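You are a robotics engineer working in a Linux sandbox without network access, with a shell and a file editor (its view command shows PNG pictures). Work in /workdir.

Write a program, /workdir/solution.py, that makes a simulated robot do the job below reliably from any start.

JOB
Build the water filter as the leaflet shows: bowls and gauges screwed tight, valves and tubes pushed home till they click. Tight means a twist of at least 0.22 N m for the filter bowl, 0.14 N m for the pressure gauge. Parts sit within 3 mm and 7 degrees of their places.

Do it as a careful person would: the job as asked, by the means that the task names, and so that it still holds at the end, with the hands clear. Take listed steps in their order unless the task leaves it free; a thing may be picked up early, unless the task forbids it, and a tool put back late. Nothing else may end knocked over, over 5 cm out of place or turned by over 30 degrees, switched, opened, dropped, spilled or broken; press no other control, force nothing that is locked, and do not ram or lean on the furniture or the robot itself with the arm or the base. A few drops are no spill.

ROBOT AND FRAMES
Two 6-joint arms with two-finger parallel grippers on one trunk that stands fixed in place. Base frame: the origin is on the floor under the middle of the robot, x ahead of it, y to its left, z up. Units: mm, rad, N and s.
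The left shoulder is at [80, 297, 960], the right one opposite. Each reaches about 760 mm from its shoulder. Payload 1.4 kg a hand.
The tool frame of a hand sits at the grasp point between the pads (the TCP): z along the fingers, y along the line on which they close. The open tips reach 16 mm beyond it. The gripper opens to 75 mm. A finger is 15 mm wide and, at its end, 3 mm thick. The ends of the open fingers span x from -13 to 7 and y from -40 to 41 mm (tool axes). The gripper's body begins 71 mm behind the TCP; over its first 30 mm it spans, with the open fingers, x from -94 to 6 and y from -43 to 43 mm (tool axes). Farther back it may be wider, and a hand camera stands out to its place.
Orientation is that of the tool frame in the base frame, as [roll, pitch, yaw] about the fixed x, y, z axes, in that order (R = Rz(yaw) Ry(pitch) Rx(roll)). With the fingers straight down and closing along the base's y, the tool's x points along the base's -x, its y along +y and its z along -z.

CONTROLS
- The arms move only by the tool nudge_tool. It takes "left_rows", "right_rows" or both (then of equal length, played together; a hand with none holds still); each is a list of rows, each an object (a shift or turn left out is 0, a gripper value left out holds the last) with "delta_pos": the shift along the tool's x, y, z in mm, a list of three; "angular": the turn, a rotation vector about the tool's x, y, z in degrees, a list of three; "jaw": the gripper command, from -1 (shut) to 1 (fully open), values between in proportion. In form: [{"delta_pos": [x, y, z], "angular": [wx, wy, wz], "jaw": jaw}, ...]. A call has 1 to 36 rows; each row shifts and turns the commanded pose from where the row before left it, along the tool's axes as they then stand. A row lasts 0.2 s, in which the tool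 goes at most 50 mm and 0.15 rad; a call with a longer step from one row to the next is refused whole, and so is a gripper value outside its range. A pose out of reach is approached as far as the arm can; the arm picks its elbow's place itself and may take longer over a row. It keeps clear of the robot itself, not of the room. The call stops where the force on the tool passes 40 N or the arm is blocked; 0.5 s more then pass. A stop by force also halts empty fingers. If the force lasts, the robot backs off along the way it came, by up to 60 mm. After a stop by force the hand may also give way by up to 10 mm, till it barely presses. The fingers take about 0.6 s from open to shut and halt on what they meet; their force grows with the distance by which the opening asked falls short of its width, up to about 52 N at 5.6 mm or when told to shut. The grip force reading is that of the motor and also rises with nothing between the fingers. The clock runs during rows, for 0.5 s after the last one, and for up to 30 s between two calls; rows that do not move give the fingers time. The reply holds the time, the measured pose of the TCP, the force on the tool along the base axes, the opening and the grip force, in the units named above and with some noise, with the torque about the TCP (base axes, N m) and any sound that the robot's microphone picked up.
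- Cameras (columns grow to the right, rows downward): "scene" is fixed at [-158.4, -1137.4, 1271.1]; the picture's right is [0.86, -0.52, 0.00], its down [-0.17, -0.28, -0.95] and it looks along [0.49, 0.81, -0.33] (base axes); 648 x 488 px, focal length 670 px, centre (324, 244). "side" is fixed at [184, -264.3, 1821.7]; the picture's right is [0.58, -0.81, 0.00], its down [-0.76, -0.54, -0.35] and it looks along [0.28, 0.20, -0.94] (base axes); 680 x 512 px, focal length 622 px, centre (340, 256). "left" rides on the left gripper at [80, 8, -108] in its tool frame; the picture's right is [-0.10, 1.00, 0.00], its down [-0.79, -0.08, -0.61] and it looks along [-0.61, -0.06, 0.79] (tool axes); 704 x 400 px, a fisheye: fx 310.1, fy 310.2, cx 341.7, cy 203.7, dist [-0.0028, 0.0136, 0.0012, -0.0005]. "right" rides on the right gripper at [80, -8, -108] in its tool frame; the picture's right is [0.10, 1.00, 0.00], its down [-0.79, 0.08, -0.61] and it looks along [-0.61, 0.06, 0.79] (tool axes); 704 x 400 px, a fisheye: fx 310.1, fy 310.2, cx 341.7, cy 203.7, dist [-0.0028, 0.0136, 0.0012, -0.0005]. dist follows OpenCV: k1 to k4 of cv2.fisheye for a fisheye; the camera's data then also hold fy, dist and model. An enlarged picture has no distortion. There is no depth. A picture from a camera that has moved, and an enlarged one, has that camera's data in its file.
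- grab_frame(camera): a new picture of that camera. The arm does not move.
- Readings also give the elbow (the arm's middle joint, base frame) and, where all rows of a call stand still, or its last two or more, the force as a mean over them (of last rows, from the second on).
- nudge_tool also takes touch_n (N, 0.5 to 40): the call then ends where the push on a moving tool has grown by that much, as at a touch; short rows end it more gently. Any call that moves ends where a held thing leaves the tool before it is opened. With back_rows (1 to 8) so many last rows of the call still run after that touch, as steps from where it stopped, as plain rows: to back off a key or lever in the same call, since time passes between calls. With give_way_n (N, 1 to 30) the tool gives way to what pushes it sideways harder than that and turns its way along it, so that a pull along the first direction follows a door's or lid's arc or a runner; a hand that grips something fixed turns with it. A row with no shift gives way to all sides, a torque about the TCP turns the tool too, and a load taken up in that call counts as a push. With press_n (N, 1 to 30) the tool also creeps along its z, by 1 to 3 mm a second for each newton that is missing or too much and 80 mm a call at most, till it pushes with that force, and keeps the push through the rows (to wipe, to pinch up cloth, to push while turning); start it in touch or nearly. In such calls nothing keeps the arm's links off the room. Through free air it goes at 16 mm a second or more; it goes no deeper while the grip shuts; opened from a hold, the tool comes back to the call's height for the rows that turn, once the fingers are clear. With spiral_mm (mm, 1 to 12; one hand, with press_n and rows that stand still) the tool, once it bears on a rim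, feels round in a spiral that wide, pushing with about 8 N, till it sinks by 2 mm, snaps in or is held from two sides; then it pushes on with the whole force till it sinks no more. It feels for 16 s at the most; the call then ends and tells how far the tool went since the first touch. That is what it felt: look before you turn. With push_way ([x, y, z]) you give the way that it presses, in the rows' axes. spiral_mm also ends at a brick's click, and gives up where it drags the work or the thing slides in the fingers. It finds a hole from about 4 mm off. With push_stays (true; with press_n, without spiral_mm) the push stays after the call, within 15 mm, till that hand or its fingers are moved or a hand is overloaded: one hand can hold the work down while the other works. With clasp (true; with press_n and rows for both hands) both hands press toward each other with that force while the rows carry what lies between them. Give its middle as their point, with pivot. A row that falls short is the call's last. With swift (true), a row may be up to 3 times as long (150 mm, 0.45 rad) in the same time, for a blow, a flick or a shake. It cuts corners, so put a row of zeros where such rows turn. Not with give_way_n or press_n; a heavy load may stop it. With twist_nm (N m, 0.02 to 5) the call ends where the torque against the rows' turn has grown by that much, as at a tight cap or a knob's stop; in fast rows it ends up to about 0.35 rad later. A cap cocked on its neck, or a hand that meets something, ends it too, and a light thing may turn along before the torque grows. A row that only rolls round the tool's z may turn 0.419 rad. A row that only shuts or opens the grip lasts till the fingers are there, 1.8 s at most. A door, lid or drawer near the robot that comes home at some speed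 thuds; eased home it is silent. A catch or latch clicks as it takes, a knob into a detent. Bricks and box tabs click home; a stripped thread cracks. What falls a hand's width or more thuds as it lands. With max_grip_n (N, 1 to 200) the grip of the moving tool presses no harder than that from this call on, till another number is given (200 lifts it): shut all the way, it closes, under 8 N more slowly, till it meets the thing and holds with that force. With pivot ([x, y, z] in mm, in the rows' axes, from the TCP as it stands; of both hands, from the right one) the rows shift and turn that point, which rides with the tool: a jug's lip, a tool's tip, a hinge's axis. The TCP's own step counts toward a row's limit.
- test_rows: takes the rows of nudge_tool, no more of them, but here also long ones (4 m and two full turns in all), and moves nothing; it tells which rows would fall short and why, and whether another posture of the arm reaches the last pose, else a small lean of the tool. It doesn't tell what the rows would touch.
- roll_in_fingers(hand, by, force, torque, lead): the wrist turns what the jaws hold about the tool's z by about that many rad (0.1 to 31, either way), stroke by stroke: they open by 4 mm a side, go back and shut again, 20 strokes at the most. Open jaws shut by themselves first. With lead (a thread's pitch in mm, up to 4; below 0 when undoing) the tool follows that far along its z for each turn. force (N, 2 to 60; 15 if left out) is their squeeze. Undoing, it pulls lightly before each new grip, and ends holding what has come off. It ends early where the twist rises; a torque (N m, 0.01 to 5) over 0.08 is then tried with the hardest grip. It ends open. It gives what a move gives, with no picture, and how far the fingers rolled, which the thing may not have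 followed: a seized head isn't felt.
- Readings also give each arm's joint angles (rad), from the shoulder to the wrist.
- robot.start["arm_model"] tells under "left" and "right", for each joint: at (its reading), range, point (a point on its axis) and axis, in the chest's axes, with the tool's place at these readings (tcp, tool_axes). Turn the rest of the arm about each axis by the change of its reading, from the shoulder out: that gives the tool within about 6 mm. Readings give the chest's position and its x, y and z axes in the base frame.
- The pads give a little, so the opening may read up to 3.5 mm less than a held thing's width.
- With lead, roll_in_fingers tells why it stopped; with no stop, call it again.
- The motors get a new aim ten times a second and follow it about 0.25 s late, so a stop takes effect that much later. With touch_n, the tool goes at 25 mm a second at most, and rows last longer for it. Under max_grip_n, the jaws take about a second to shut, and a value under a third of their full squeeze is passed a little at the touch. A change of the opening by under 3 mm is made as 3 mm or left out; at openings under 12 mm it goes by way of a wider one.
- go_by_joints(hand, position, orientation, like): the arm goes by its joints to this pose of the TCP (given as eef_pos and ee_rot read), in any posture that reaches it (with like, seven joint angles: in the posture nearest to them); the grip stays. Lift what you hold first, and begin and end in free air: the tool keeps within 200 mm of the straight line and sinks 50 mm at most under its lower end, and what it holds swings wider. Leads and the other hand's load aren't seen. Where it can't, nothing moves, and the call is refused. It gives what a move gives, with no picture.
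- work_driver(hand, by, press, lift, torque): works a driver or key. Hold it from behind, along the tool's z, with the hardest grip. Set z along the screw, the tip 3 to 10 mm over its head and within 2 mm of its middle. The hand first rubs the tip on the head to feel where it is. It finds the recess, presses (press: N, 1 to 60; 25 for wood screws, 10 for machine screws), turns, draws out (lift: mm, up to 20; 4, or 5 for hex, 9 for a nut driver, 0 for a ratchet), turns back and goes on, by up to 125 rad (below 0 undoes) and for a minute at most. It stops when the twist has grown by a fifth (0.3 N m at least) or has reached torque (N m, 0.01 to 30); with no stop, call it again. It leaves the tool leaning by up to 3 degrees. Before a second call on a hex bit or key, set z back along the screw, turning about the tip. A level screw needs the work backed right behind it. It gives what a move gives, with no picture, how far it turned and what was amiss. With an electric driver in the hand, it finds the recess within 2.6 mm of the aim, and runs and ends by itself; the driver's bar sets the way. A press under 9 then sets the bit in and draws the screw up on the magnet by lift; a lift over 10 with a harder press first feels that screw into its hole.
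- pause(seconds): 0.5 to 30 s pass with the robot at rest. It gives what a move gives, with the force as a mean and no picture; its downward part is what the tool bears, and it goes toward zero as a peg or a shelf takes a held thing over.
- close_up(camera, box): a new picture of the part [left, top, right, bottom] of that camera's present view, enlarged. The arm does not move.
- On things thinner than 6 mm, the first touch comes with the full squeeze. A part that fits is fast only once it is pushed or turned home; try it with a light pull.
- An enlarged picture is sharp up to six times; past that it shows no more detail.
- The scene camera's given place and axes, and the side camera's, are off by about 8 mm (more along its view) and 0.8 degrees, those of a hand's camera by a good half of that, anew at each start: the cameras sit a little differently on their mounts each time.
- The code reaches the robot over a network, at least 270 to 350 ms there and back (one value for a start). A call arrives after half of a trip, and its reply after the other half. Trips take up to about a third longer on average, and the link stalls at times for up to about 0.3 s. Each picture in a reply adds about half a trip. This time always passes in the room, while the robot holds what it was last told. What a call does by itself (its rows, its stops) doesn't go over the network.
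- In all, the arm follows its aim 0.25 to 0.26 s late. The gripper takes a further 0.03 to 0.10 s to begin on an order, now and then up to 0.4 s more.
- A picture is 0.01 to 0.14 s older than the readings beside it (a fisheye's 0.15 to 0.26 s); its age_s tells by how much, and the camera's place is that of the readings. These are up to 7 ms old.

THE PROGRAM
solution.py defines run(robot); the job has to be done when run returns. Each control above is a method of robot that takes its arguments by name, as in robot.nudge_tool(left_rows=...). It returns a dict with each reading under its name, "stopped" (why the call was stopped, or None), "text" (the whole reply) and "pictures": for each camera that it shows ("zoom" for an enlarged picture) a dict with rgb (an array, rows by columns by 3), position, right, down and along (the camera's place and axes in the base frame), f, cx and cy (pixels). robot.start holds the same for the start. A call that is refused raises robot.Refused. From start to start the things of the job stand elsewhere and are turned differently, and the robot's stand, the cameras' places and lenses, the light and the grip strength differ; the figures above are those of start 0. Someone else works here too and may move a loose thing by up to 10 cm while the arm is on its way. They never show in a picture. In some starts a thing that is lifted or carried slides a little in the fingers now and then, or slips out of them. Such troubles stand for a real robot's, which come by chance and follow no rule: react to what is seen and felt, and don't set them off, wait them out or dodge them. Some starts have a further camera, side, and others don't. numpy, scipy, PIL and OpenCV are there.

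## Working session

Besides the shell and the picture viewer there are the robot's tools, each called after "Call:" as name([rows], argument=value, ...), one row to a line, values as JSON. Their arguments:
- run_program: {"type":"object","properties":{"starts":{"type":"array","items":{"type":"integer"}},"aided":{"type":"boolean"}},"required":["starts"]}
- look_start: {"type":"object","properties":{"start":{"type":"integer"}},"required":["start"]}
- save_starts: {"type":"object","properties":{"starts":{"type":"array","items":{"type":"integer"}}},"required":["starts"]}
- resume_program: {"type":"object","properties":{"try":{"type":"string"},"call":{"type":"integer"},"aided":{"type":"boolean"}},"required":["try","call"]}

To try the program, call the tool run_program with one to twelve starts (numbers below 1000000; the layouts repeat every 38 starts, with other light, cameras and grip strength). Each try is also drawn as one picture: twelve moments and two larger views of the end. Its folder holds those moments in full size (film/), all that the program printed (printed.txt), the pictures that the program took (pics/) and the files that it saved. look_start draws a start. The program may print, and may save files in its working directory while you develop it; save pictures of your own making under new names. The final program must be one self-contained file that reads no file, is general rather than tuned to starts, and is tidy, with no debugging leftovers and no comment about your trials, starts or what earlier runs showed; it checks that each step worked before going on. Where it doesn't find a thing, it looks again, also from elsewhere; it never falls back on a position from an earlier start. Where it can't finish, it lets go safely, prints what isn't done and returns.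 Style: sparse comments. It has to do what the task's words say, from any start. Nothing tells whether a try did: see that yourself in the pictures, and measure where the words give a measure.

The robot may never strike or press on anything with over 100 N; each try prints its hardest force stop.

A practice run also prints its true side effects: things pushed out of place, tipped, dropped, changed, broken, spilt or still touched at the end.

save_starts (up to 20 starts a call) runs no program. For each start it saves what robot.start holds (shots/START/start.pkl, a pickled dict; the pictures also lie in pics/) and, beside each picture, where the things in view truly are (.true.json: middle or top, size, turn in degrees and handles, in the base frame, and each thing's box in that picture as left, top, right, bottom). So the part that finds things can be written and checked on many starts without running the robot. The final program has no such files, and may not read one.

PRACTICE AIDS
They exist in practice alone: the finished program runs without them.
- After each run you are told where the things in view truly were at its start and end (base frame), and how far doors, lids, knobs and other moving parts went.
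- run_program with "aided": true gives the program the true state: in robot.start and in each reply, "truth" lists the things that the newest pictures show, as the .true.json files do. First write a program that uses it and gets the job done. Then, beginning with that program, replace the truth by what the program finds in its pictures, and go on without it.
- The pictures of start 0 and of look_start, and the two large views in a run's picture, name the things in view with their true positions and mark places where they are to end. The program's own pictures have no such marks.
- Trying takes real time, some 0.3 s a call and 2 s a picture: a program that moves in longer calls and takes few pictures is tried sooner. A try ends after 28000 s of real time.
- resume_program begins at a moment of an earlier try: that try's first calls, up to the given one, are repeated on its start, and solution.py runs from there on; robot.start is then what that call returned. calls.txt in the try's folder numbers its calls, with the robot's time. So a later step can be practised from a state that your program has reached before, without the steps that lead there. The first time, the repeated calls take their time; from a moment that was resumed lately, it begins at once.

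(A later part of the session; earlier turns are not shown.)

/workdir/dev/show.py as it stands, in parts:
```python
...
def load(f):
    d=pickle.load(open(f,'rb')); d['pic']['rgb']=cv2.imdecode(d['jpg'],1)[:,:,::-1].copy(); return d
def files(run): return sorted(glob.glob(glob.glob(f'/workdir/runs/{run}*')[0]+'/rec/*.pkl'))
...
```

```bash
cd /workdir; cat dev/p1_vision.py
```

```text
# ---------------------------------------------------------------- shapes

# log(red / green), log(blue / green), log(brightness)
PAINT = {k: np.array(v) for k, v in dict(
    white=(0, 0, 5.25), steel=(0, 0.02, 4.6), grey=(-0.01, 0.04, 4.9), dark=(0.05, -0.05, 3.3), bench=(0.2, -0.23, 4.55),
    wood=(0.16, -0.27, 4.9), blue=(-0.25, 0.45, 4.15), azure=(-0.42, 0.6, 4.35), red=(1.05, -0.15, 4.1),
    rubber=(0.82, -0.17, 4.4), green=(-0.66, -0.48, 3.9), copper=(0.53, -0.57, 4.25), brass=(0.2, -0.61, 4.6),
    glass=(-0.04, 0.08, 4.35), case=(0.12, -0.19, 4.2), nut=(0.36, -0.95, 3.9),
    paper=(0.03, -0.04, 4.8), any=(0.08, -0.09, 4.6)).items()}
WEIGHT, SHADE, FAINT = np.array([1, 1, 0.25], np.float32), (0.1, -0.05), 0.2


class Rod:
    """A cylinder or ring along z; seen tells how plainly its edges show."""

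    def __init__(self, r, z0, z1, paint, at=(0, 0), bore=0.0, seen=1):
        self.r, self.z0, self.z1, self.bore, self.seen = r, z0, z1, bore, seen
        self.at, self.paint = np.array([*at, 0.0]), PAINT[paint]
        self.middle, self.radius = self.at + Z * (z0 + z1) / 2, np.hypot(r, (z1 - z0) / 2)

    def hit(self, eye, rays):
        o = eye - self.at
        a = rays[:, 0] ** 2 + rays[:, 1] ** 2 + 1e-12
        mid = -(rays[:, :2] @ o[:2]) / a
        miss = o[:2] @ o[:2] - a * mid ** 2
        half = np.sqrt(np.maximum(self.r ** 2 - miss, 0) / a)
        ends = (np.array([[self.z0], [self.z1]]) - o[2]) / (rays[:, 2] + 1e-12)
        near, far = np.maximum(mid - half, ends.min(0)), np.minimum(mid + half, ends.max(0))
        if self.bore:
            half = np.sqrt(np.maximum(self.bore ** 2 - miss, 0) / a)
            near = np.where(abs(near - mid) < half, mid + half, near)
        return np.where((near < far) & (near > 0), near, np.inf)

    def outline(self, eye, step):
        """Points on edges that may show, with their tangents and outward directions."""
        parts = []
        for r, side in ((self.r, 1), (self.bore, -1)):
            if r:
                a = np.linspace(0, 2 * np.pi, int(np.clip(6.3 * r / step, 16, 72)), endpoint=False)
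                out = np.c_[np.cos(a), np.sin(a), 0 * a]
                parts += [np.c_[self.at + r * out + z * Z, np.cross(Z, out), side * out] for z in (self.z0, self.z1)]
        o, length = eye - self.at, self.z1 - self.z0
        if norm(o[:2]) > self.r and length > 3:
            n = int(np.clip(length / step, 4, 30))
            z = self.z0 + (np.arange(n)[:, None] + 0.5) / n * length
            for side in (1, -1):
                a = np.arctan2(o[1], o[0]) + side * np.arccos(self.r / norm(o[:2]))
                out = np.array([np.cos(a), np.sin(a), 0])
                parts.append(np.c_[self.at + self.r * out + z * Z, np.tile(np.r_[Z, out], (n, 1))])
        return np.vstack(parts)

    def gap(self, p):
        a = np.hypot(p[..., 0] - self.at[0], p[..., 1] - self.at[1]) - self.r
        b = np.maximum(self.z0 - p[..., 2], p[..., 2] - self.z1)
        return np.hypot(np.maximum(a, 0), np.maximum(b, 0)) + np.minimum(np.maximum(a, b), 0)


class Block:
    """A convex solid given by its corners."""

    def __init__(self, corners, paint, seen=1):
        c = self.corners = np.array(corners, float)
        hull = ConvexHull(c)
        self.planes = np.unique(hull.equations.round(5), axis=0)
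        self.paint, self.seen, self.edges = PAINT[paint], seen, []
        self.middle = c.mean(0)
        self.radius = norm(c - self.middle).max()
        for i, others in enumerate(hull.neighbors):
            for k, j in enumerate(others):
                m, n = hull.equations[[i, j], :3]
                if i < j and m @ n < 0.9999:
                    self.edges.append((*c[np.delete(hull.simplices[i], k)], m, n))

    def hit(self, eye, rays):
        rate = rays @ self.planes[:, :3].T + 1e-12
        t = -(self.planes @ np.r_[eye, 1]) / rate
        near, far = np.where(rate < 0, t, -np.inf).max(1), np.where(rate > 0, t, np.inf).min(1)
        return np.where((near < far) & (near > 0), near, np.inf)

    def outline(self, eye, step):
        parts = [np.zeros((0, 9))]
        for a, b, m, n in self.edges:
            if ((eye - a) @ m) * ((eye - a) @ n) < 0:
                k = int(np.clip(norm(b - a) / step, 2, 40))
                u = (np.arange(k)[:, None] + 0.5) / k
                parts.append(np.c_[a + u * (b - a), np.tile(np.r_[unit(b - a), m + n], (k, 1))])
        return np.vstack(parts)

    def gap(self, p):
        return (p @ self.planes[:, :3].T + self.planes[:, 3]).max(-1)


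def box(x, y, z, paint, seen=1):
    return Block(list(itertools.product(x, y, z)), paint, seen)


class Body:
    """Solids that share one pose; the hull is what must not be touched."""

    def __init__(self, solids, T=None, hull=None):
        self.solids, self.T, self.hull = solids, T, hull or solids
        self.middle = np.mean([s.middle for s in self.hull], 0)
        self.radius = max(norm(s.middle - self.middle) + s.radius for s in self.hull)

    def at(self, T):
        return Body(self.solids, T, self.hull)

    @property
    def centre(self):
        return apply(self.T, self.middle)

    def gap(self, points):
        p = apply(inv(self.T), points)
        return np.min([s.gap(p) for s in self.hull], 0)


def cast(eye, rays, bodies, ground='bench'):
    """Distance and paint of what each ray meets first, and whether it passes through glass."""
    depth = np.where(rays[:, 2] < 0, (-5 - eye[2]) / np.minimum(rays[:, 2], -1e-6), 1e6)
    end = eye + rays * depth[:, None]
    inside = (end[:, :1] > BENCH_X[0]) & (end[:, :1] < BENCH_X[1]) & (abs(end[:, 1:2]) < BENCH_Y[1])
    paint, glass, depth = np.where(inside, PAINT[ground], PAINT['any']), np.full(len(rays), np.inf), depth + 30
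    for body in bodies:
        v = body.centre - eye
        some = np.flatnonzero(v @ v - (rays @ v) ** 2 < body.radius ** 2)
        if len(some):
            o, d = apply(inv(body.T), eye), rays[some] @ body.T[:3, :3]
            for solid in body.solids:
                t = solid.hit(o, d)
                if solid.paint is PAINT['glass']:
                    glass[some] = np.minimum(glass[some], t)
                else:
                    nearer = t < depth[some]
                    depth[some[nearer]], paint[some[nearer]] = t[nearer], solid.paint
    return depth, paint, glass < depth


# ---------------------------------------------------------------- seeing

def tint(rgb):
    v = np.log(rgb + np.float32(8))
    return np.stack([v[..., 0] - v[..., 1], v[..., 2] - v[..., 1], (v[..., 0] + v[..., 1] + v[..., 2]) / 3], -1)


def sample(image, uv):
    uv = np.ascontiguousarray(uv, np.float32)
    return cv2.remap(image, uv, None, cv2.INTER_LINEAR, borderMode=cv2.BORDER_REPLICATE)


def hue_miss(seen, paint):
    """Squared distance of tints from a paint, whose colour may fade in the shade."""
    a, b = (seen[..., k] - paint[..., k] for k in (0, 1))
    u, v = (SHADE[k] - paint[..., k] for k in (0, 1))
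    fade = np.clip((a * u + b * v) / (u * u + v * v), 0, np.clip(paint[..., 2] - seen[..., 2], 0, 0.65))
    return (a - fade * u) ** 2 + (b - fade * v) ** 2


def leeway(paint):
    """Strong colours vary more, and so does the hue of a dark one."""
    return 0.25 * norm(paint[..., :2]) + 0.12 * (paint[..., 2] < 3.6)


def likeness(inner, outer, paint, behind):
    """How well (0 to 1) the tints on both sides of an edge fit the expected ones."""
    want, got = ((paint - behind) * WEIGHT).astype(np.float32), (inner - outer) * WEIGHT
    along = np.einsum('...i,...i->...', got, want)
    size = np.sqrt(np.einsum('...i,...i->...', got, got)) + 1e-6
    full, slack = norm(want), (0.14 + 1.2 * leeway(paint)) ** 2
    # between like paints any step will do
    way = np.where(full < FAINT, 0.7, np.clip(along / (full * size + 1e-9), 0, 1))
    return way * np.minimum(size / (0.55 * np.maximum(full, 0.06)), 1) * np.exp(-hue_miss(inner, paint) / (2 * slack))


def closeness(seen, paint):
    """How well (0 to 1) tints suit a paint."""
    slack = 0.09 + leeway(paint)
    return np.exp(-hue_miss(seen, paint) / (2 * slack ** 2) - (seen[..., 2] - paint[..., 2]) ** 2 / 0.9).astype(np.float32)


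class Fit:
    """A pose change about a pivot, the share and number of edge points that agree, and its information."""

    def __init__(self, step=np.zeros(6), share=0.0, count=0, info=np.zeros((6, 6)), pull=np.zeros(6)):
        self.step, self.share, self.count, self.info, self.pull = step, share, count, info, pull
        self.strain = step @ (pull - info @ step)


class View:
    """An undistorted picture and the pose of its camera."""

    def __init__(self, picture, T, balance=1.0, ground='bench'):
        self.ground, self.contrast = ground, FAINT
        self.f, self.centre, self.T = picture['f'], np.array([picture['cx'], picture['cy']]), T
        self.rgb, self.balance = cv2.GaussianBlur(picture['rgb'].astype(np.float32), (0, 0), 0.8), 1.0
        self.size = np.array(self.rgb.shape[1::-1])
        self.recolour(balance)

    def recolour(self, gains):
        self.rgb, self.balance = self.rgb * np.float32(gains), self.balance * gains
        self.tint = tint(self.rgb)

    def pixel(self, points):
        p = apply(inv(self.T), points)
        return self.centre + self.f * p[..., :2] / np.maximum(p[..., 2:], 1.0)

    def shows(self, uv, border=4):
        return np.all((uv > border) & (uv < self.size - 1 - border), -1)

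    def rays(self, uv):
        d = (np.asarray(uv, float) - self.centre) / self.f
        return unit(np.concatenate([d, np.ones_like(d[..., :1])], -1) @ self.T[:3, :3].T)

    def on_level(self, uv, z):
        d = self.rays(uv)
        return self.T[:3, 3] + d * (z - self.T[2, 3]) / np.minimum(d[..., 2:], -1e-3)

    def edges(self, bodies, others, spacing=6):
        """The bodies' visible edges: points, outward directions, their paint and the paint behind."""
        eye, rows = self.T[:3, 3], [np.zeros((0, 13))]
        for body in bodies:
            o, R = apply(inv(body.T), eye), body.T[:3, :3]
            for solid in body.solids:
                if solid.seen:
                    e = solid.outline(o, spacing * norm(o - solid.middle) / self.f)
                    rows.append(np.c_[apply(body.T, e[:, :3]), e[:, 3:6] @ R.T, e[:, 6:] @ R.T,
                                      np.tile([*solid.paint, solid.seen], (len(e), 1))])
        rows = np.vstack(rows)
        points, tangent, out, paint, seen = np.split(rows[self.shows(self.pixel(rows[:, :3]))], [3, 6, 9, 12], 1)
        far = norm(points - eye)
        side = unit(np.cross(points - eye, tangent))
        side *= np.sign(np.sum(side * out, 1))[:, None]
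        beside = points + side * np.maximum(0.5, 1.5 * far / self.f)[:, None]
        rays = unit(np.vstack([beside, points - 0.002 * side]) - eye)
        depth, behind, veiled = cast(eye, rays, [*bodies, *others], self.ground)
        depth, behind, veiled = depth.reshape(2, -1), behind[:len(points)], veiled.reshape(2, -1, 1)
        behind = np.where(veiled[0], 0.3 * behind + 0.7 * PAINT['glass'], behind)
        keep = (depth[0] > far - 4) & (depth[1] > far - 3) & ~veiled[1, :, 0] & (norm((paint - behind) * WEIGHT * seen) > self.contrast)
        return points[keep], side[keep], paint[keep], behind[keep]

    def flow(self, points, pivot):
        """Pixel motion of points for small pose changes about the pivot."""
        R = self.T[:3, :3]
        p = (points - self.T[:3, 3]) @ R
        A = (R.T[:2] - p[:, :2, None] / p[:, 2, None, None] * R.T[2]) * (self.f / p[:, 2, None, None])
        return np.concatenate([A, np.cross((points - pivot)[:, None], A)], 2)

    def match(self, uv, normal, paint, behind, width):
        inner, outer = sample(self.tint, uv - width * normal), sample(self.tint, uv + width * normal)
        return likeness(inner, outer, paint, behind) * self.shows(uv, 1)

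    def search(self, bodies, others, pivot, prior):
        """A coarse pose change, found by sampling the prior and narrowing down."""
        points, side, paint, behind = self.edges(bodies, others)
        if len(points) < 10:
            return np.zeros(6)
        rng = np.random.default_rng(0)
        some = rng.permutation(len(points))[:160]
        points, side, paint, behind = points[some], side[some], paint[some], behind[some]
        uv, J = self.pixel(points), self.flow(points, pivot)
        normal = unit(self.pixel(points + 0.1 * side) - uv)
        root = np.linalg.cholesky(prior + 1e-12 * np.eye(6))
        reach = np.sqrt(np.mean(np.sum((J @ root) ** 2, 2)))
        best, scale, count = np.zeros((1, 6)), 1.2, 2500
        while True:
            tries = np.vstack([best, best[rng.integers(len(best), size=count)]
                               + scale * rng.standard_normal((count, 6)) @ root.T])
            at = uv + (tries @ J.reshape(-1, 6).T).reshape(len(tries), -1, 2)
            score = self.match(at, normal, paint, behind, np.clip(0.4 * reach * scale, 2.5, 10)).mean(1)
            score -= 0.002 * np.sum(np.linalg.solve(root, tries.T) ** 2, 0)
            best, scale, count = tries[np.argsort(-score)[:12]], scale * 0.55, 600
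            if reach * scale < 1.5:
                return best[0]

    def offsets(self, points, side, paint, behind, reach):
        """How far (pixels, outward) the picture's edges lie from the expected ones, and how alike they are."""
        uv = self.pixel(points)
        normal = unit(self.pixel(points + 0.1 * side) - uv)
        s = np.arange(-reach - 4, reach + 4.1)
        line, along = uv[:, None] + s[:, None] * normal[:, None], normal[:, None, ::-1] * [1, -1]
        rgb = sum(sample(self.rgb, line + k * along) for k in (-1, 0, 1)) / 3
        t = tint(rgb)
        like = likeness(t[:, 1:-7], t[:, 7:-1], paint[:, None], behind[:, None])
        slope = rgb[:, 2:] - rgb[:, :-2]
        sharp = norm((t[:, 5:-3] - t[:, 3:-5]) * WEIGHT)
        k = np.argmax(like ** 2 * np.sqrt(sharp) * np.exp(-0.5 * (s[4:-4] / reach) ** 2), 1)
        i = np.arange(len(k))
        near = k[:, None] + np.arange(7)
        rise = np.einsum('nkc,nc->nk', slope[i[:, None], near], rgb[i, k + 7] - rgb[i, k + 1])
        rise = np.maximum(rise - 0.35 * rise.max(1, keepdims=True), 0) + 1e-9
        return np.sum(rise * s[near + 1], 1) / rise.sum(1), like[i, k], normal

    def agreement(self, body, others):
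        """How many of the body's edge points should show, and how many do."""
        edges = self.edges([body], others, 3)
        if len(edges[0]) == 0:
            return 0, 0.0
        off, like, _ = self.offsets(*edges, 4)
        return len(off), np.sum(np.minimum(2 * like, 1) * np.exp(-off ** 2 / 6))

    def cover(self, body, others):
        """What share of the body is in view, and how well the colours there suit it."""
        eye, u = self.T[:3, 3], np.linspace(-1, 1, 44)
        ahead = unit(body.centre - eye)
        side = unit(np.cross(ahead, self.T[:3, 1]))
        points = body.centre + body.radius * np.c_[*grid(u, u)] @ [side, np.cross(ahead, side)]
        rays, uv = unit(points - eye), self.pixel(points)
        (own, paint, glass), bare = cast(eye, rays, [body]), cast(eye, rays, [])[0]
        depth, _, veiled = cast(eye, rays, others)
        whole = (own < bare) & ~glass
        shown = whole & (own < depth + 3) & ~veiled & self.shows(uv)
        if shown.sum() < 10:
            return 0.0, 0.0
        return shown.sum() / whole.sum(), np.minimum(1.5 * closeness(sample(self.tint, uv[None, shown])[0], paint[shown]), 1).mean()

    def unexplained(self, bodies):
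        """Where (0 to 1) the picture shows something else than these bodies."""
        seen = self.tint[2::4, 2::4]
        v, u = grid(*(2 + 4.0 * np.arange(n) for n in seen.shape[:2]))
        eye, rays = self.T[:3, 3], self.rays(np.c_[u, v])
        depth, paint, _ = cast(eye, rays, bodies)
        known = (depth < cast(eye, rays, [])[0]) * np.minimum(2 * closeness(seen.reshape(-1, 3), paint), 1)
        return cv2.resize(1 - cv2.dilate(known.reshape(seen.shape[:2]), np.ones((3, 3))), tuple(self.size))

    def fit(self, bodies, others, pivot, prior):
        """The common pose change that lays the bodies' edges onto the picture's."""
        d = self.search(bodies, others, pivot, prior)
        stiff = inv(prior + 1e-12 * np.eye(6))
        for reach in (9, 6, 4, 3):
            change = motion(d, pivot)
            points, side, paint, behind = self.edges([b.at(change @ b.T) for b in bodies], others)
            if len(points) < 10:
                return Fit()
            off, like, normal = self.offsets(points, side, paint, behind, reach)
            J = np.einsum('ni,nij->nj', normal, self.flow(points, pivot + d[:3]))
            step, swell = np.zeros(6), 0.0
            for soft in np.maximum(reach * np.array([0.6, 0.4, 0.25, 0.2]), 0.7):
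                w = (like > 0.25) * like / (1 + ((off - J @ step - swell) / soft) ** 2) ** 2 / 2.0
                # all edges may also seem a little swollen or shrunk
                share = w / (w.sum() + 1 / 0.3 ** 2)
                A = w[:, None] * J - np.outer(share, w @ J)
                step = np.linalg.solve(A.T @ J + stiff, A.T @ off - stiff @ d)
                swell = share @ (off - J @ step)
            d = d + step
        good = (abs(off - J @ step - swell) < 1.3 + 0.2 * self.f / norm(points - self.T[:3, 3])) & (like > 0.35)
        return Fit(d, good.mean(), int(good.sum()), A.T @ J, (A.T @ J + stiff) @ d)
```

```bash
cd /workdir; cat dev/hooks.py; cat dev/g.sh; ls runs/066_start196 | head -20; ls runs/066_start196/pics | wc -l
```

```text
import dv, os, time, pickle, functools
from dv import *
class S: out=None; n=0; calls=0; t0=time.time(); sim=0; truth=None; M=None; pic=None; fits=[]; quiet=False; lastview=None; bench=None
def say(*a): print(f'[{S.calls:4d} {time.time()-S.t0:5.0f}s]',*a,flush=True,file=S.out)
def d6(d): return (np.asarray(d)/[1,1,1,DEG,DEG,DEG]).round(1)
S.known=[]; S.active=None; S.troubles=[]; S.cap=12; S.same=5
def watch():
    if S.M is None or S.bench is None: return
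    p=S.active; here=None
    if p is not None:
        a=next((a for a in S.bench.arms if a.load and a.load[0] is p),None)
        here=apply(a.T@a.load[1] if a else p.T if p.T is not None else p.home,p.middle)
    for t in S.truth:
        c=np.array(t['centre'])-S.M
        old=min((k for k in S.known if k[0]==t['name']),key=lambda k:norm(k[1]-c),default=None)
        if old is not None and norm(old[1]-c)>30: old=None
        if here is not None and p.kind.name in t['name'] and norm(c-here)<35:
            S.known=[k for k in S.known if k is not old]; continue
        if old is None: S.known.append([t['name'],c,t['yaw'],t.get('tilt',0)]); continue
        dy=(t['yaw']-old[2]+180)%360-180
        if norm(old[1]-c)>1.9 or abs(dy)>1.5 or abs(t.get('tilt',0)-old[3])>2:
            say('   NUDGED',t['name'],old[1],'by',c-old[1],'yaw',dy,'tilt',t.get('tilt')); old[1:]=c,t['yaw'],t.get('tilt',0)
class Spy:
    def __init__(s,robot):
        S.out=open('log.txt','a'); s.r=robot; s.start=robot.start; s.Refused=robot.Refused; os.makedirs('rec',exist_ok=True); s.took(robot.start)
    def took(s,r):
        if 'truth' in r:
            S.truth=r['truth']
            g=[t['centre'] for t in r['truth'] if 'gasket' in t['name']]
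            if S.M is None and len(g)==3: S.M=np.mean(g,0)*[1,1,0]+[150,0,740]
            watch()
    def __getattr__(s,name):
        def call(**kw):
            r=getattr(s.r,name)(**kw); S.calls+=1; s.took(r)
            if r.get('stopped'): say('   STOP',name,str(r['stopped'])[:200])
            snd=[l for l in r.get('text','').splitlines() if l and not l.startswith(('left','right','time','chest','stop')) and name!='close_up']
            if snd: say('   TEXT',snd,{k:v for k,v in r.items() if not k.startswith(('left','right','time','chest','text','pictures','truth','stopped'))})
            S.last=r
            if name=='close_up': S.pic=r['pictures']['zoom']
            return r
        return call
@(lambda f:(setattr(Arm,'play',(lambda old:lambda *a,**k:f(old,*a,**k))(Arm.play)),f)[1])
def _trace(old,a,path,gap=None,free=True,**k):
    T0=a.T
    try: return old(a,path,gap,free,**k)
    finally:
        T=a.T; G=a.frames(path[-1])[-1]; b=S.bench; who=sys._getframe(2).f_code.co_name
        fr=sys._getframe(2); names=[]
        while fr and len(names)<3:
            if '/p' in fr.f_code.co_filename[-20:]: names.append(fr.f_code.co_name)
            fr=fr.f_back
        room=clearance(*a.balls(a.q[None]),b.bodies(S.active),-10)[0] if b else 0
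        with open('trace.txt','a') as f: print(S.calls,a.name[0],'<'.join(names),len(path),'at',T[:3,3].round(1),'moved',d6(between(T0,T)),'short',d6(between(T,G)),rel(a),'room %.1f'%room,'q',a.q.round(2),file=f)
def flush():
    if S.lastview is None: return
    v,meta=S.lastview; S.lastview=None
    meta['fits']=S.fits; S.fits=[]; meta['T1']=v.T; meta['balance']=v.balance
    pickle.dump(meta,open(f'rec/{meta["n"]:04d}.pkl','wb'))
def hook(cls,name):
    def deco(f):
        old=getattr(cls,name); setattr(cls,name,lambda *a,**k: f(old,*a,**k)); return f
    return deco
@hook(Arm,'look')
def _(old,arm,*a,**k):
    flush(); v=old(arm,*a,**k); p=S.pic
    S.lastview=v,dict(n=S.calls,pic={k:x for k,x in p.items() if k!='rgb'},jpg=cv2.imencode('.jpg',p['rgb'][:,:,::-1],[cv2.IMWRITE_JPEG_QUALITY,96,cv2.IMWRITE_JPEG_SAMPLING_FACTOR,cv2.IMWRITE_JPEG_SAMPLING_FACTOR_444])[1],
        T0=v.T,hand=arm.name,tool=arm.T,gap=arm.gap,truth=S.truth,M=S.M,q=arm.q,x=arm.x,P=arm.P,parts=[(q.kind.name,q.T,q.fitted) for q in S.bench.parts] if S.bench else None)
    return v
@hook(View,'fit')
def _(old,v,bodies,others,pivot,prior,*a,**k):
    F=old(v,bodies,others,pivot,prior,*a,**k)
    P,s,pa,pb=v.edges([b.at(motion(F.step,pivot)@b.T) for b in bodies],others)
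    name=next((k.name for k in KINDS if k.solids is bodies[0].solids),'manifold' if bodies[0].solids is MANIFOLD.solids else 'other')
    if len(P):
        off,like,n=v.offsets(P,s,pa,pb,3); S.fits.append((name,F.share,F.count,v.pixel(P).astype(np.float32),(abs(off)<1.3+v.f/1500)&(like>0.35)))
    if not S.quiet: say(f'      fit {name} share {F.share:.2f} n {F.count} step',d6(F.step),'sd',d6(np.sqrt(np.diag(prior))),f'f {v.f:.0f}')
    return F
KINDS=[GASKET,BOWL,GAUGE,*CARTRIDGES,*VALVES,*TUBES]
def compare(part):
    if S.truth is None or S.M is None or part.T is None: return ''
    c=apply(part.T,[0,0,part.kind.height/2]); ts=[t for t in S.truth if part.kind.name in t['name']]
    if not ts: return 'no truth'
    t=min(ts,key=lambda t:norm(np.array(t['centre'])-S.M-c))
    return f"err {(c-(np.array(t['centre'])-S.M)).round(1)} yaw {np.arctan2(part.T[1,2],part.T[0,2])/DEG:.0f}/{t['yaw']} tilt {np.arccos(np.clip(part.T[2,2],-1,1))/DEG:.1f}/{t['tilt']}"
@hook(Bench,'see')
def _(old,b,arm,view,part,*a,**k):
    r=old(b,arm,view,part,*a,**k); say('   see',part.kind.name,r,(part.centre.round(1),compare(part)) if r else ''); return r
@hook(Bench,'__init__')
def _(old,b,*a): old(b,*a); S.bench=b
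@hook(Bench,'route')
def _(old,b,*a):
    t=time.time(); r=old(b,*a)
    if time.time()-t>3: say('   route',len(r),f'{time.time()-t:.1f}s')
    return r
def state(arm): return ' '.join(f'{n} {(arm.x[s]/([1,1,1,DEG,DEG,DEG] if n in("base","mount") else DEG)).round(2)}' for n,s in dict(base=BASE,off=OFFSET,sag=SAG,lash=LASH,mount=MOUNT).items())
import io
REG=[*KINDS,*[k.solids for k in KINDS],*[k.hull for k in KINDS],MANIFOLD,LEAFLET.solids,LEAFLET.hull,RACK.solids,HOLDER.solids]
def save(b):
    class P(pickle.Pickler):
        def persistent_id(s,o):
            if isinstance(o,Spy): return -1
            return next((i for i,r in enumerate(REG) if r is o),None) if isinstance(o,(list,Body)) else None
    for a in b.arms: a.reply={k:v for k,v in a.reply.items() if k!='pictures'}
    with open(f'state{S.calls:04d}.pkl','wb') as f: P(f).dump((b,S.calls,S.M))
def restore(path,robot=None):
    class U(pickle.Unpickler):
        def persistent_load(s,i): return robot if i==-1 else REG[i]
    b,S.calls,S.M=U(open(path,'rb')).load(); S.bench=b
    for p in b.parts:
        Body.__init__(p,p.kind.solids,p.T,p.kind.hull)
        if not hasattr(p,'home'): p.home=p.kind.rests[0]
        if not hasattr(p,'fast'): p.fast=False
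        if not hasattr(p,'fallen'): p.fallen=False
        if not hasattr(p,'taken'): p.taken=p.gripped
    for a in b.arms:
        if not hasattr(a,'snags'): a.snags=[]
        if not hasattr(a,'drift'): a.drift=0.0
        if not hasattr(a,'skews'): a.skews=[]
        if not hasattr(a,'borne'): a.borne=a.squeeze=0
    for s in sum(getattr(b,'steps',[]),[]):
        if not hasattr(s,'strokes'): s.strokes,s.begun=[],s.part
    if not hasattr(b,'surveyed'):
        b.surveyed=True; b.steps=steps()
        for a in b.arms: a.clicks=0
        for st in b.steps:
            for s in st: s.part=next((p for p in b.parts if p.fitted and p.kind is s.kind and norm(p.T[:3,3]-s.T[:3,3])<9),None)
    return b

def resume(robot,run):
    spy=Spy(robot); b=restore(run if run.endswith('.pkl') else sorted(glob.glob(f'/workdir/runs/{run}*/state*.pkl'))[-1],spy)
    b.__class__=globals().get('Job',Hands); return b
def rel(arm):
    r=arm.reply; n=arm.name
    return f"F {np.round(r[n+'_contact_force'],1)} M {np.round(r[n+'_torque'],2)} gap {r[n+'_finger_gap']:.1f} grip {r[n+'_grasp_force']:.1f}"
def held(arm):
    p,G=arm.load; T=arm.T@G; q=Part(p.kind); q.T=T
    return f'held at {T[:3,3].round(1)} lean {(T[:2,2]/DEG).round(1)} '+compare(q)
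def snap(arm,points):
    v=arm.look(points); return v

@hook(Arm,'grip')
def _(old,arm,*a,**k):
    r=old(arm,*a,**k); say('   grip',rel(arm)); return r
@hook(Arm,'settle')
def _(old,arm,goal,tol=1.0,point=(0,0,0),*a,**k):
    n=S.calls; r=old(arm,goal,tol,point,*a,**k)
    if S.calls>n and not S.quiet: say(f'      settle {S.calls-n} calls tol {tol} left',d6(between(arm.T@shift(*point),goal@shift(*point))))
    return r
@hook(Hands,'see_held')
def _(old,b,arm,*a,**k):
    r=old(b,arm,*a,**k); say('   see_held',r,held(arm)); return r

def truth_of(b,arm,part):
    if S.truth is None: return ''
    c=part.centre if part.T is not None else apply(arm.T@arm.load[1],part.middle)
    ts=[t for t in S.truth if part.kind.name in t['name']]
    if not ts: return 'no truth'
    t=min(ts,key=lambda t:norm(np.array(t['centre'])-S.M-c)); return f"TRUE {np.array(t['centre'])-S.M} yaw {t['yaw']} tilt {t['tilt']}"

def old_state(b):
    for a in b.arms: a.x[2]+=1.0
    for p in b.parts:
        if p.T is not None: p.T=shift(z=1.0)@p.T
@hook(Planner,'plan')
def _(old,p,seat):
    t=time.time(); m=old(p,seat); k=p.kind
    say(f'plan {k.name} at {p.part.centre.round()} c{m.cost:.1f} {m.arm.name} h{k.levels[m.grip]:.0f} t{k.tilts[m.grip]/DEG:.0f} {m.heading/DEG:.0f}','seat' if m.last else f'rest {m.goal[:3,3].round()} {m.goal[2,2]:.0f}',f'{time.time()-t:.1f}s'); return m
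@hook(Arm,'hop')
def _(old,arm,goal,point,back,**k):
    r=old(arm,goal,point,back,**k)
    if k or getattr(S,'hops',0): say('   peck' if k else '   hop',d6(between(goal@shift(*point),arm.T@shift(*point))),f'el {arm.q[2]:.2f}',rel(arm) if k else '')
    return r
@hook(Hands,'lower')
def _(old,b,arm,goal,h,*a):
    r=old(b,arm,goal,h,*a); say(f'   lower to {h:.1f} got',(b.held(arm)[:3,3]-goal[:3,3]).round(1),rel(arm)); return r
@hook(Arm,'twist')
def _(old,arm,*a):
    r=old(arm,*a); say(f'   twist {r:.2f}',rel(arm)); return r
@hook(Job,'check')
def _(old,b,arm,seat,part,*a):
    r=old(b,arm,seat,part,*a); q=Part(part.kind); q.T=seat.T
    say('check',part.kind.name,r,None if part.T is None else d6(between(seat.T,part.T)),truth_of(b,arm,q),'want',apply(seat.T,[0,0,part.kind.height/2])); return r
@hook(Job,'fill')
def _(old,b,seat):
    try: return old(b,seat)
    finally: save(b)
def feet(name):
    return [(np.round(np.array(t['centre'][:2])-S.M[:2]).tolist(),t['foot_top_z'][0]-740,t['yaw'],t['tilt']) for t in S.truth if name in t['name'] and t['foot_top_z'][0]>760 and np.hypot(*(np.array(t['centre'][:2])-S.M[:2]))<200]

@hook(Job,'push')
def _(old,b,arm,f):
    r=old(b,arm,f); say('   push',f,'z %.1f'%b.held(arm)[2,3],rel(arm)); return r
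@hook(Job,'attempt')
def _(old,b,work,*a):
    def w(*a):
        try: return work(*a)
        except Exception as t: say('TROUBLE',type(t).__name__,t); raise
    r=old(b,w,*a)
    if not r:
        save(b); S.troubles.append(sum(bool(s.part) for st in b.steps for s in st))
        if len(S.troubles)>=S.cap or S.troubles.count(S.troubles[-1])>=S.same: say('ABORT'); raise Abort()
    return r
@hook(Job,'find_furniture')
def _(old,b):
    old(b); b.surveyed=True; say('surveyed; lost',[p.kind.name for p in b.lost()]); save(b)
@hook(Hands,'put_down')
def _(old,b,arm,T):
    p=arm.load[0]; old(b,arm,T); say('put',p.kind.name,p.centre.round(1)); save(b)
@hook(Job,'enter')
def _(old,b,arm,seat,goal):
    n=S.calls; save(b); old(b,arm,seat,goal); say('entered',seat.kind.name,S.calls-n,'calls')
def carry_on(b):
    try:
        for step in b.steps:
            for _, seat, _ in itertools.product(range(4), step, range(2)):
                if not seat.part: b.attempt(b.fill, seat)
            if not all(seat.part for seat in step): break
        b.attempt(b.park); say('LEFT',[s.kind.name for st in b.steps for s in st if not s.part])
    except Abort: pass
    finally: flush()
def whole(robot,upto=None):
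    S.quiet=True
    if upto: old=dv.steps; dv.steps=lambda: old()[:upto] if isinstance(upto,int) else [old()[k] for k in upto]
    try: dv.run(Spy(robot)); say('LEFT',[s.kind.name for st in S.bench.steps for s in st if not s.part])
    except Abort: pass
    finally: flush()

@hook(Hands,'take')
def _(old,b,arm,part,*a):
    S.active=part; return old(b,arm,part,*a)

@hook(Planner,'wrench')
def _(old,p,T):
    t=time.time(); a,g,s=old(p,T); say(f'wrench {a.name} z',g[:3,2].round(2),f'span {s/DEG:.0f} {time.time()-t:.1f}s'); return a,g,s

@hook(Job,'choose')
def _(old,b,seat):
    try: r=old(b,seat); S.none=0; return r
    except Trouble:
        S.none=getattr(S,'none',0)+1
        if S.none>=2: say('ABORT'); save(b); raise Abort()
        raise
@hook(Planner,'pinch')
def _(old,p,arm):
    t=time.time(); h=old(p,arm)
    if h:
        T=p.part.T@h[0]; say('pinch',p.kind.name,arm.name,'gap %d tilt %.0f incl %.0f el %.2f in part %s y %s %.0fs'%(h[1],np.arccos(-T[2,2])/DEG,np.arcsin(T[2,1])/DEG,arm.joints(T)[2],h[0][:3,3].round(),h[0][:3,1].round(2),time.time()-t))
    else: say('no pinch',p.kind.name,arm.name)
    return h
@hook(Planner,'drag')
def _(old,p,arm):
    r=old(p,arm); say('drag',r[:,:3,3].round().tolist()); return r
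class Abort(Exception): pass
#!/bin/bash
# g.sh RUN_startS from to [regex] [width]
awk -v a=$2 -v b=$3 '{n=substr($0,2,4)+0} n>=a && n<=b' /workdir/runs/$1/log.txt | grep -v "TEXT \['stops so\|route" | grep -E "${4:-.}" | sed 's/held at//; s/yaw [-0-9./]* //; s/M \[[^]]*\]//; s/array//; s/ *[0-9]*s\]/]/; s/  */ /g; s/; the commanded pose.*//' | cut -c1-${5:-150}
calls.txt
film
film.png
log.txt
pics
printed.txt
rec
solution.py
state0068.pkl
state0081.pkl
state0099.pkl
state0111.pkl
state0124.pkl
state0136.pkl
state0149.pkl
state0167.pkl
state0180.pkl
state0195.pkl
state0209.pkl
state0225.pkl
364
```

```bash
cd /workdir; for s in 196 198 201; do echo == $s; grep -n -i "moved\|nudg\|Trying" runs/066_start$s/printed.txt | cut -c1-200 | head -12; done
```

```text
== 196
== 198
1:Trying again: the bowl slipped out of the fingers.
== 201
```

```bash
cd /workdir; for r in runs/065* runs/066*; do echo "== $r $(grep -c NUDGED $r/log.txt)"; grep NUDGED $r/log.txt | sed 's/ *[0-9]*s\]/]/; s/  */ /g' | cut -c1-130 | head -9; done
```

```text
== runs/065_start50 0
== runs/065_start51 0
== runs/065_start52 2
[ 375] NUDGED filter bowl [-33. 9. 223.] by [-3. -7. 3.] yaw 10.0 tilt 6
[1178] NUDGED outlet valve [ 116. -358. 11.] by [-2. 0. 0.] yaw 1.0 tilt 89
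== runs/065_start53 2
[ 437] NUDGED bowl gasket [ 8. 80. 33.] by [0. 0. 0.] yaw -2.0 tilt 0
[ 464] NUDGED filter bowl [-19. -11. 221.] by [ 24. 6. -16.] yaw 7.0 tilt 1
== runs/065_start54 3
[ 406] NUDGED bowl gasket [ 8. 80. 33.] by [1. 0. 0.] yaw -2.0 tilt 0
[ 715] NUDGED bowl gasket [ 9. -80. 33.] by [0. 0. 0.] yaw -2.0 tilt 0
[1245] NUDGED inlet valve [-62. 408. 11.] by [-1. 3. 0.] yaw 0.0 tilt 90
== runs/065_start55 3
[ 399] NUDGED carbon cartridge [ 9. 0. 92.] by [-2. 0. 0.] yaw 0.0 tilt 0
[1262] NUDGED outlet valve [ 113. -251. 11.] by [0. 4. 0.] yaw -5.0 tilt 90
[1264] NUDGED outlet valve [ 113. -247. 11.] by [-1. 0. 2.] yaw -1.0 tilt 90
== runs/065_start56 5
[ 424] NUDGED carbon cartridge [ 9. 0. 92.] by [-2. 0. 0.] yaw 0.0 tilt 0
[1193] NUDGED outlet valve [-200. -409. 11.] by [-1. -1. 0.] yaw -3.0 tilt 90
[1197] NUDGED outlet valve [-112. -487. 17.] by [-1. 0. -3.] yaw 0.0 tilt 90
[1199] NUDGED outlet valve [-113. -487. 14.] by [ 1. -2. -3.] yaw 0.0 tilt 90
[1218] NUDGED outlet valve [ -61. -248. 16.] by [6. 4. 1.] yaw 0.0 tilt 90
== runs/065_start57 1
[ 553] NUDGED polishing cartridge [ 9. -80. 92.] by [-2. 0. 0.] yaw 0.0 tilt 0
== runs/065_start58 1
[1106] NUDGED outlet valve [ -69. -475. 16.] by [ 0. -2. -1.] yaw -1.0 tilt 90
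== runs/065_start59 4
[1157] NUDGED outlet valve [ 183. -266. 11.] by [2. 5. 1.] yaw -21.0 tilt 90
[1159] NUDGED outlet valve [ 185. -261. 12.] by [-2. 0. 0.] yaw 0.0 tilt 90
[1161] NUDGED outlet valve [ 113. -366. 12.] by [-1. -3. 0.] yaw 0.0 tilt 90
[1163] NUDGED outlet valve [ 112. -369. 12.] by [-3. 1. -1.] yaw 1.0 tilt 90
== runs/066_start190 0
== runs/066_start191 0
== runs/066_start192 0
== runs/066_start193 1
[ 627] NUDGED filter bowl [ 25. -85. 221.] by [-17. 0. -15.] yaw 100.0 tilt 2
== runs/066_start194 1
[ 416] NUDGED carbon cartridge [ 9. 0. 92.] by [-2. 0. 0.] yaw 1.0 tilt 0
== runs/066_start195 6
[ 394] NUDGED filter bowl [ 9. 8. 220.] by [ -7. -13. -12.] yaw 4.0 tilt 2
[ 529] NUDGED polishing cartridge [ 9. -80. 92.] by [-1. 1. 1.] yaw 4.0 tilt 0
[ 545] NUDGED polishing cartridge [ 8. -79. 93.] by [ 0. 0. -1.] yaw 7.0 tilt 0
[ 547] NUDGED polishing cartridge [ 8. -79. 92.] by [0. 0. 0.] yaw 4.0 tilt 0
[ 548] NUDGED polishing cartridge [ 8. -79. 92.] by [0. 0. 0.] yaw 3.0 tilt 0
[ 549] NUDGED polishing cartridge [ 8. -79. 92.] by [0. 0. 0.] yaw 2.0 tilt 0
== runs/066_start196 3
[ 74] NUDGED polishing cartridge [-84. 99. 42.] by [4. 2. 1.] yaw 1.0 tilt 0
[ 76] NUDGED polishing cartridge [-80. 101. 43.] by [6. 2. 0.] yaw -1.0 tilt 3
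[ 78] NUDGED polishing cartridge [-74. 103. 43.] by [-1. 0. -1.] yaw 0.0 tilt 0
== runs/066_start197 3
[ 242] NUDGED sediment cartridge [ 9. 80. 92.] by [-2. 0. 0.] yaw -2.0 tilt 0
[ 359] NUDGED bowl gasket [ 9. 80. 33.] by [0. 0. 0.] yaw -2.0 tilt 0
[ 558] NUDGED bowl gasket [ 8. 0. 33.] by [0. 0. 0.] yaw -2.0 tilt 0
== runs/066_start198 4
[ 115] NUDGED carbon cartridge [-79. 17. 42.] by [4. 1. 1.] yaw 0.0 tilt 4
[ 116] NUDGED carbon cartridge [-75. 18. 43.] by [-2. 0. -1.] yaw 0.0 tilt 0
[ 392] NUDGED bowl gasket [ 8. 79. 33.] by [0. 0. 0.] yaw -2.0 tilt 0
[ 568] NUDGED filter bowl [ 1. -71. 222.] by [ 4. -7. -18.] yaw -126.0 tilt 1
== runs/066_start199 3
[ 487] NUDGED filter bowl [-17. 4. 225.] by [ 16. -4. -15.] yaw -82.0 tilt 1
[ 631] NUDGED polishing cartridge [ 9. -80. 92.] by [-2. 0. 0.] yaw -1.0 tilt 0
[ 754] NUDGED bowl gasket [ 9. -80. 33.] by [0. 0. 0.] yaw -2.0 tilt 0
== runs/066_start200 0
== runs/066_start201 4
[ 133] NUDGED carbon cartridge [-85. -17. 42.] by [ 2. -2. 1.] yaw 0.0 tilt 0
[ 134] NUDGED carbon cartridge [-83. -19. 43.] by [ 8. -9. -1.] yaw 4.0 tilt 0
[ 300] NUDGED sediment cartridge [ 9. 80. 92.] by [-2. 0. 0.] yaw -1.0 tilt 0
[ 673] NUDGED bowl gasket [ 7. -79. 33.] by [1. 0. 0.] yaw -2.0 tilt 0
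```

```bash
cd /workdir; cat dev/tr.sh; bash dev/g.sh 066_start196 68 82 . 170; bash dev/tr.sh 066_start196 69 80 | cut -c1-220; cat dev/show.py | head -30
```

```text
#!/bin/bash
awk -v a=$2 -v b=$3 '$1>=a && $1<=b' /workdir/runs/$1/trace.txt | sed 's/  */ /g; s/\[ /[/g; s/ q \[.*//; s/M \[[^]]*\]//' | cut -c1-210
[ 68] see outlet valve True (([-155.8, -414.8, 9.1]), 'err [0.8 0.5 2.1] tilt 89.8/90')
[ 68] surveyed; lost []
[ 68] plan gasket at [-149. 88. 15.] c8.6 right h3 t30 75 seat 1.1s
[ 70] see gasket True (([-149.8, -0. , 15. ]), 'err [ 0.2 -0. 0. ] tilt 0.5/0')
[ 70] see polishing cartridge False 
[ 70] see gauge False 
[ 70] see gasket True (([-149.8, 87.9, 15.5]), 'err [ 0.2 -0.1 0.5] tilt 0.2/0')
[ 70] plan gasket at [-150. 88. 16.] c7.4 right h3 t25 75 seat 1.0s
[ 72] see gasket True (([-150.9, 89.1, 15.2]), 'err [-0.9 1.1 0.2] tilt 0.3/0')
[ 73] see gasket True (([-150.9, 89.2, 15.3]), 'err [-0.9 1.2 0.3] tilt 0.3/0')
[ 74] NUDGED polishing cartridge [-84. 99. 42.] by [4. 2. 1.] tilt 0
[ 76] NUDGED polishing cartridge [-80. 101. 43.] by [6. 2. 0.] tilt 3
[ 78] NUDGED polishing cartridge [-74. 103. 43.] by [-1. 0. -1.] tilt 0
[ 79] grip F [-0.7 -0.6 1.9] gap 35.5 grip 5.9
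69 r follow<travel<face 16 at [-148.2 84.3 116.5] moved [-10.7 396.7 -122.3 5. 22.6 68.2] short [-1.8 0.5 -1.3 0.1 0.6 0.6] F [-0.2 0.6 1.9]  gap 74.9 grip 0.1 room 25.0
71 r follow<travel<come_to 14 at [-158. 64.9 67.7] moved [-10. -19.2 -48.5 29.8 -10. 12.7] short [0.6 1.5 -0.5 0.7 0. 0.4] F [-0.4 1. 3.7]  gap 69.0 grip 0.0 room 25.0
74 r follow<line<settle 7 at [-151.6 76.6 36.6] moved [6.4 11.7 -31.6 0.5 0.2 -0.5] short [0.8 3.4 1.2 0.8 -0.1 -0.5] F [-3.1 -3.6 1.7]  gap 69.0 grip 0.0 room 6.1
75 r hop<settle<reach_in 9 at [-154.1 80. 36.9] moved [0.4 4.5 -7.6 0. 0.2 -0.2] short [1.7 1.9 0.4 0.7 -0.2 -0.3] F [-2.8 -2.8 2.9]  gap 69.0 grip 0.1 room 8.3
76 r follow<line<settle 4 at [-152.3 83.8 24.3] moved [1.8 3.8 -12.5 0. 0.1 -0. ] short [2.8 2.1 -0.1 0.2 -0.6 -0.7] F [-3.9 -4.3 2.3]  gap 69.0 grip 0.1 room 3.0
77 r hop<settle<reach_in 9 at [-152.1 85.9 24.2] moved [2. 3.3 -7.5 0.1 0.2 -0.7] short [2.6 -0.1 0. 0.1 -0.6 -0.3] F [-4.3 -3.3 2.4]  gap 69.0 grip 0.1 room 2.3
78 r grip<take<place 1 at [-151.2 86.6 23.9] moved [0.9 0.8 -0.3 0.3 -0.4 -0.1] short [1.5 -0. 0.3 -0.2 -0.2 -0.3] F [0.2 -1. 2.2]  gap 35.5 grip 5.7 room 0.2
79 r grip<take<place 2 at [-151.2 86.6 23.9] moved [0. 0. 0. 0. 0. 0.] short [1.5 -0.1 -0.4 -0.2 -0.3 -0.3] F [-0.7 -0.6 1.9]  gap 35.5 grip 5.9 room 0.2
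80 r follow<line<lift 6 at [-152. 86.1 51.8] moved [-0.8 -0.5 27.9 -0.2 0.1 0.2] short [-0.4 -0.6 2.2 -0.1 0.2 -0.1] F [4.1 3. -2.7]  gap 30.4 grip 7.7 room 22.5
import sys,pickle,glob,cv2,numpy as np
sys.path.insert(0,'/workdir')
from mont import montage
# show.py RUN cols scale ids...   (an id picks the last picture at or before that call; suffix r = raw)
def load(f):
    d=pickle.load(open(f,'rb')); d['pic']['rgb']=cv2.imdecode(d['jpg'],1)[:,:,::-1].copy(); return d
def files(run): return sorted(glob.glob(glob.glob(f'/workdir/runs/{run}*')[0]+'/rec/*.pkl'))
if __name__=='__main__':
    ims=[]
    for a in sys.argv[4:]:
        run,a=a.split(':') if ':' in a else (sys.argv[1],a)
        f=[f for f in files(run) if int(f[-8:-4])<=int(a.rstrip('r'))][-1]; d=load(f)
        im=np.clip(d['pic']['rgb']*np.float32(d['balance'])*1.15,0,255).astype(np.uint8)[:,:,::-1].copy()
        if not a.endswith('r'):
            best={}
            for x in d['fits']:
                if x[0] not in best or x[1]>best[x[0]][1] or x[0]=='manifold': best[x[0]]=x
            for k,(name,share,count,uv,ok) in enumerate(best.values()):
                for p,o in zip(uv,ok): cv2.circle(im,tuple(int(x) for x in np.round(p*16)),22,(0,255,0) if o else (255,0,255),-1,cv2.LINE_AA,4)
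                cv2.putText(im,f'{name} {share:.2f} {count}',(5,55+22*k),0,0.65,(0,255,255),2)
        cv2.putText(im,f'{d["n"]} {d["hand"]}',(5,28),0,0.9,(0,255,255),2); ims.append(im)
    montage(ims,int(sys.argv[2]),'/tmp/m.png',float(sys.argv[3]))
```

```bash
cd /workdir; bash dev/g.sh 066_start198 109 118 . 150; bash dev/tr.sh 066_start198 111 117 | cut -c1-220;  bash dev/g.sh 066_start201 127 136 . 150; bash dev/tr.sh 066_start201 129 136 | cut -c1-220
cat > /tmp/a.py <<'F'
import sys; sys.path.insert(0,'/workdir/dev')
from hooks import *
import show
np.set_printoptions(suppress=True,precision=1,linewidth=200)
for run,n in (('066_start196',73),('066_start198',113),('066_start201',131)):
    f=[f for f in show.files(run) if int(f[-8:-4])<=n][-1]; d=pickle.load(open(f,'rb'))
    print(run,d['n'],d['tool'].round(2))
    for name,T,_ in d['parts']:
        if 'cartridge' in name and T is not None:
            t=[t for t in d['truth'] if name in t['name']]
            print('  ',name,T[:3,3],(np.array(t[0]['centre'])-d['M']) if t else None)
F
OMP_NUM_THREADS=1 python3 /tmp/a.py
```

```text
[ 111] see gasket True (([-149.5, 0.7, 15.7]), 'err [0.5 0.7 0.7] tilt 0.4/0')
[ 112] see gasket True (([-149.4, 0.8, 15.7]), 'err [0.6 0.8 0.7] tilt 0.3/0')
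[ 115] NUDGED carbon cartridge [-79. 17. 42.] by [4. 1. 1.] tilt 4
[ 116] NUDGED carbon cartridge [-75. 18. 43.] by [-2. 0. -1.] tilt 0
[ 117] grip F [-2.4 -1.7 3.6] gap 34.4 grip 5.9
113 r follow<line<settle 7 at [-151.3 -7.3 39.6] moved [5.3 17.5 -30.3 0.5 0.2 -0.1] short [2. -1.6 -2.4 -0.6 -0.5 -0.3] F [-1.2 -1.5 3.1]  gap 68.8 grip 0.0 room 9.6
114 r hop<settle<reach_in 9 at [-151.5 -9.6 37.7] moved [2.5 2. -7.1 -0.4 -0.2 -0.4] short [2.6 -0. -0.5 0.1 -0.5 -0.2] F [-3.8 -0.9 2. ]  gap 68.8 grip 0.1 room 9.5
115 r follow<line<settle 4 at [-150.3 -3.6 25.5] moved [1.1 6. -12.2 0.3 -0.3 0.4] short [2.5 0.3 -1. -0.4 -0.4 -0.4] F [-4. -1.6 1.8]  gap 68.8 grip 0.1 room 6.1
116 r grip<take<place 1 at [-150.1 -2.1 25.6] moved [0.2 1.5 0.1 -0.1 0.1 0. ] short [2.3 -1.2 -0.6 -0.2 -0.4 -0.5] F [-2.6 -1.5 2.7]  gap 34.4 grip 6.2 room 0.8
117 r grip<take<place 2 at [-150.1 -2.1 25.6] moved [0. 0. 0. 0. 0. 0.] short [2.6 -0.6 -0.3 -0.1 -0.5 -0.4] F [-2.4 -1.7 3.6]  gap 34.4 grip 5.9 room 0.8
[ 127] see gasket True (([-148.7, -87.2, 14.9]), 'err [ 1.3 0.8 -0.1] tilt 0.2/0')
[ 127] see carbon cartridge True (([-84.8, -15.6, 44.4]), 'err [0.2 1.4 2.4] tilt 0.3/0')
[ 127] see gasket True (([-149.3, 1.1, 15.2]), 'err [0.7 1.1 0.2] tilt 0.2/0')
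[ 127] plan gasket at [-149. 1. 15.] c6.9 left h3 t25 285 seat 0.8s
[ 130] see gasket True (([-150.1, -1. , 15.3]), 'err [-0.1 -1. 0.3] tilt 0.6/0')
[ 132] see gasket True (([-150.1, -1. , 15.5]), 'err [-0.1 -1. 0.5] tilt 0.5/0')
[ 133] NUDGED carbon cartridge [-85. -17. 42.] by [ 2. -2. 1.] tilt 0
[ 134] NUDGED carbon cartridge [-83. -19. 43.] by [ 8. -9. -1.] tilt 0
129 l hop<settle<come_to 9 at [-154.3 26.6 67.3] moved [2.2 -2. -8.6 0.3 -0. -0.2] short [0.3 -2. 0.3 -0.8 -0.3 -0. ] F [-4.4 2.4 1.7]  gap 69.3 grip 0.0 room 25.0
131 l hop<settle<come_to 9 at [-154.9 22.3 68.3] moved [2.1 -4.3 -6.9 -0.2 -0.3 0.2] short [1.2 -0.7 -0.3 -0.1 -0.1 0.3] F [-4.7 2.2 0.9]  gap 69.3 grip 0.1 room 24.6
133 l follow<line<settle 7 at [-151.9 7.4 37.7] moved [3. -14.9 -30.4 -0.3 0.2 -0.2] short [1.8 1. -0.7 0.3 -0.3 0.7] F [-4.5 2. 2.5]  gap 69.3 grip 0.0 room 4.9
134 l follow<line<settle 4 at [-150.9 1.5 25.2] moved [1. -6. -12.6 -0.1 0.1 -0.1] short [2.4 1.4 -0.7 0.5 -0.5 0.8] F [-4.5 3. 2.2]  gap 69.3 grip 0.1 room 0.6
135 l hop<settle<reach_in 9 at [-151.4 3.1 25.3] moved [1.7 -2.3 -6.7 0.1 0.1 0.5] short [3.3 0.2 -0.9 0.1 -0.8 0.4] F [-4.6 2.2 2.3]  gap 69.3 grip 0.1 room 1.6
136 l grip<take<place 1 at [-151.2 1.9 24.9] moved [0.3 -1.3 -0.4 -0.4 -0.3 0.2] short [2.6 1.4 -0.5 0.5 -0.2 0.3] F [3.2 -0.8 6.4]  gap 34.3 grip 6.1 room -0.2
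066_start196 73 [[  -0.2   -1.     0.1 -158. ]
 [  -0.9    0.2    0.4   64.9]
 [  -0.4   -0.    -0.9   68.2]
 [   0.     0.     0.     1. ]]
   polishing cartridge [-83.6  99.7   2. ] [-84.  99.  42.]
   carbon cartridge [ 33.4 252.1   0.8] [ 34. 253.  42.]
   sediment cartridge [124.9 295.6   0.4] [129. 295.  42.]
066_start198 112 [[  -0.2   -1.     0.1 -156.5]
 [  -0.9    0.3    0.4  -24.8]
 [  -0.4    0.    -0.9   69.8]
 [   0.     0.     0.     1. ]]
   polishing cartridge [-164.4  366.7    1.1] [-162.  366.   42.]
   carbon cartridge [-80.2  16.3   2. ] [-79.  17.  42.]
   sediment cartridge [180.1 267.9  -0.2] [184. 267.  42.]
066_start201 130 [[  -0.2    1.     0.1 -154.3]
 [   0.9    0.2   -0.4   26.6]
 [  -0.4    0.    -0.9   67.3]
 [   0.     0.     0.     1. ]]
   polishing cartridge [-141.1  179.4    2.4] [-141.  180.   42.]
   carbon cartridge [-84.8 -15.8   1.9] [-85. -17.  42.]
   sediment cartridge [-181.8  246.8    1.5] [-181.  247.   42.]
```

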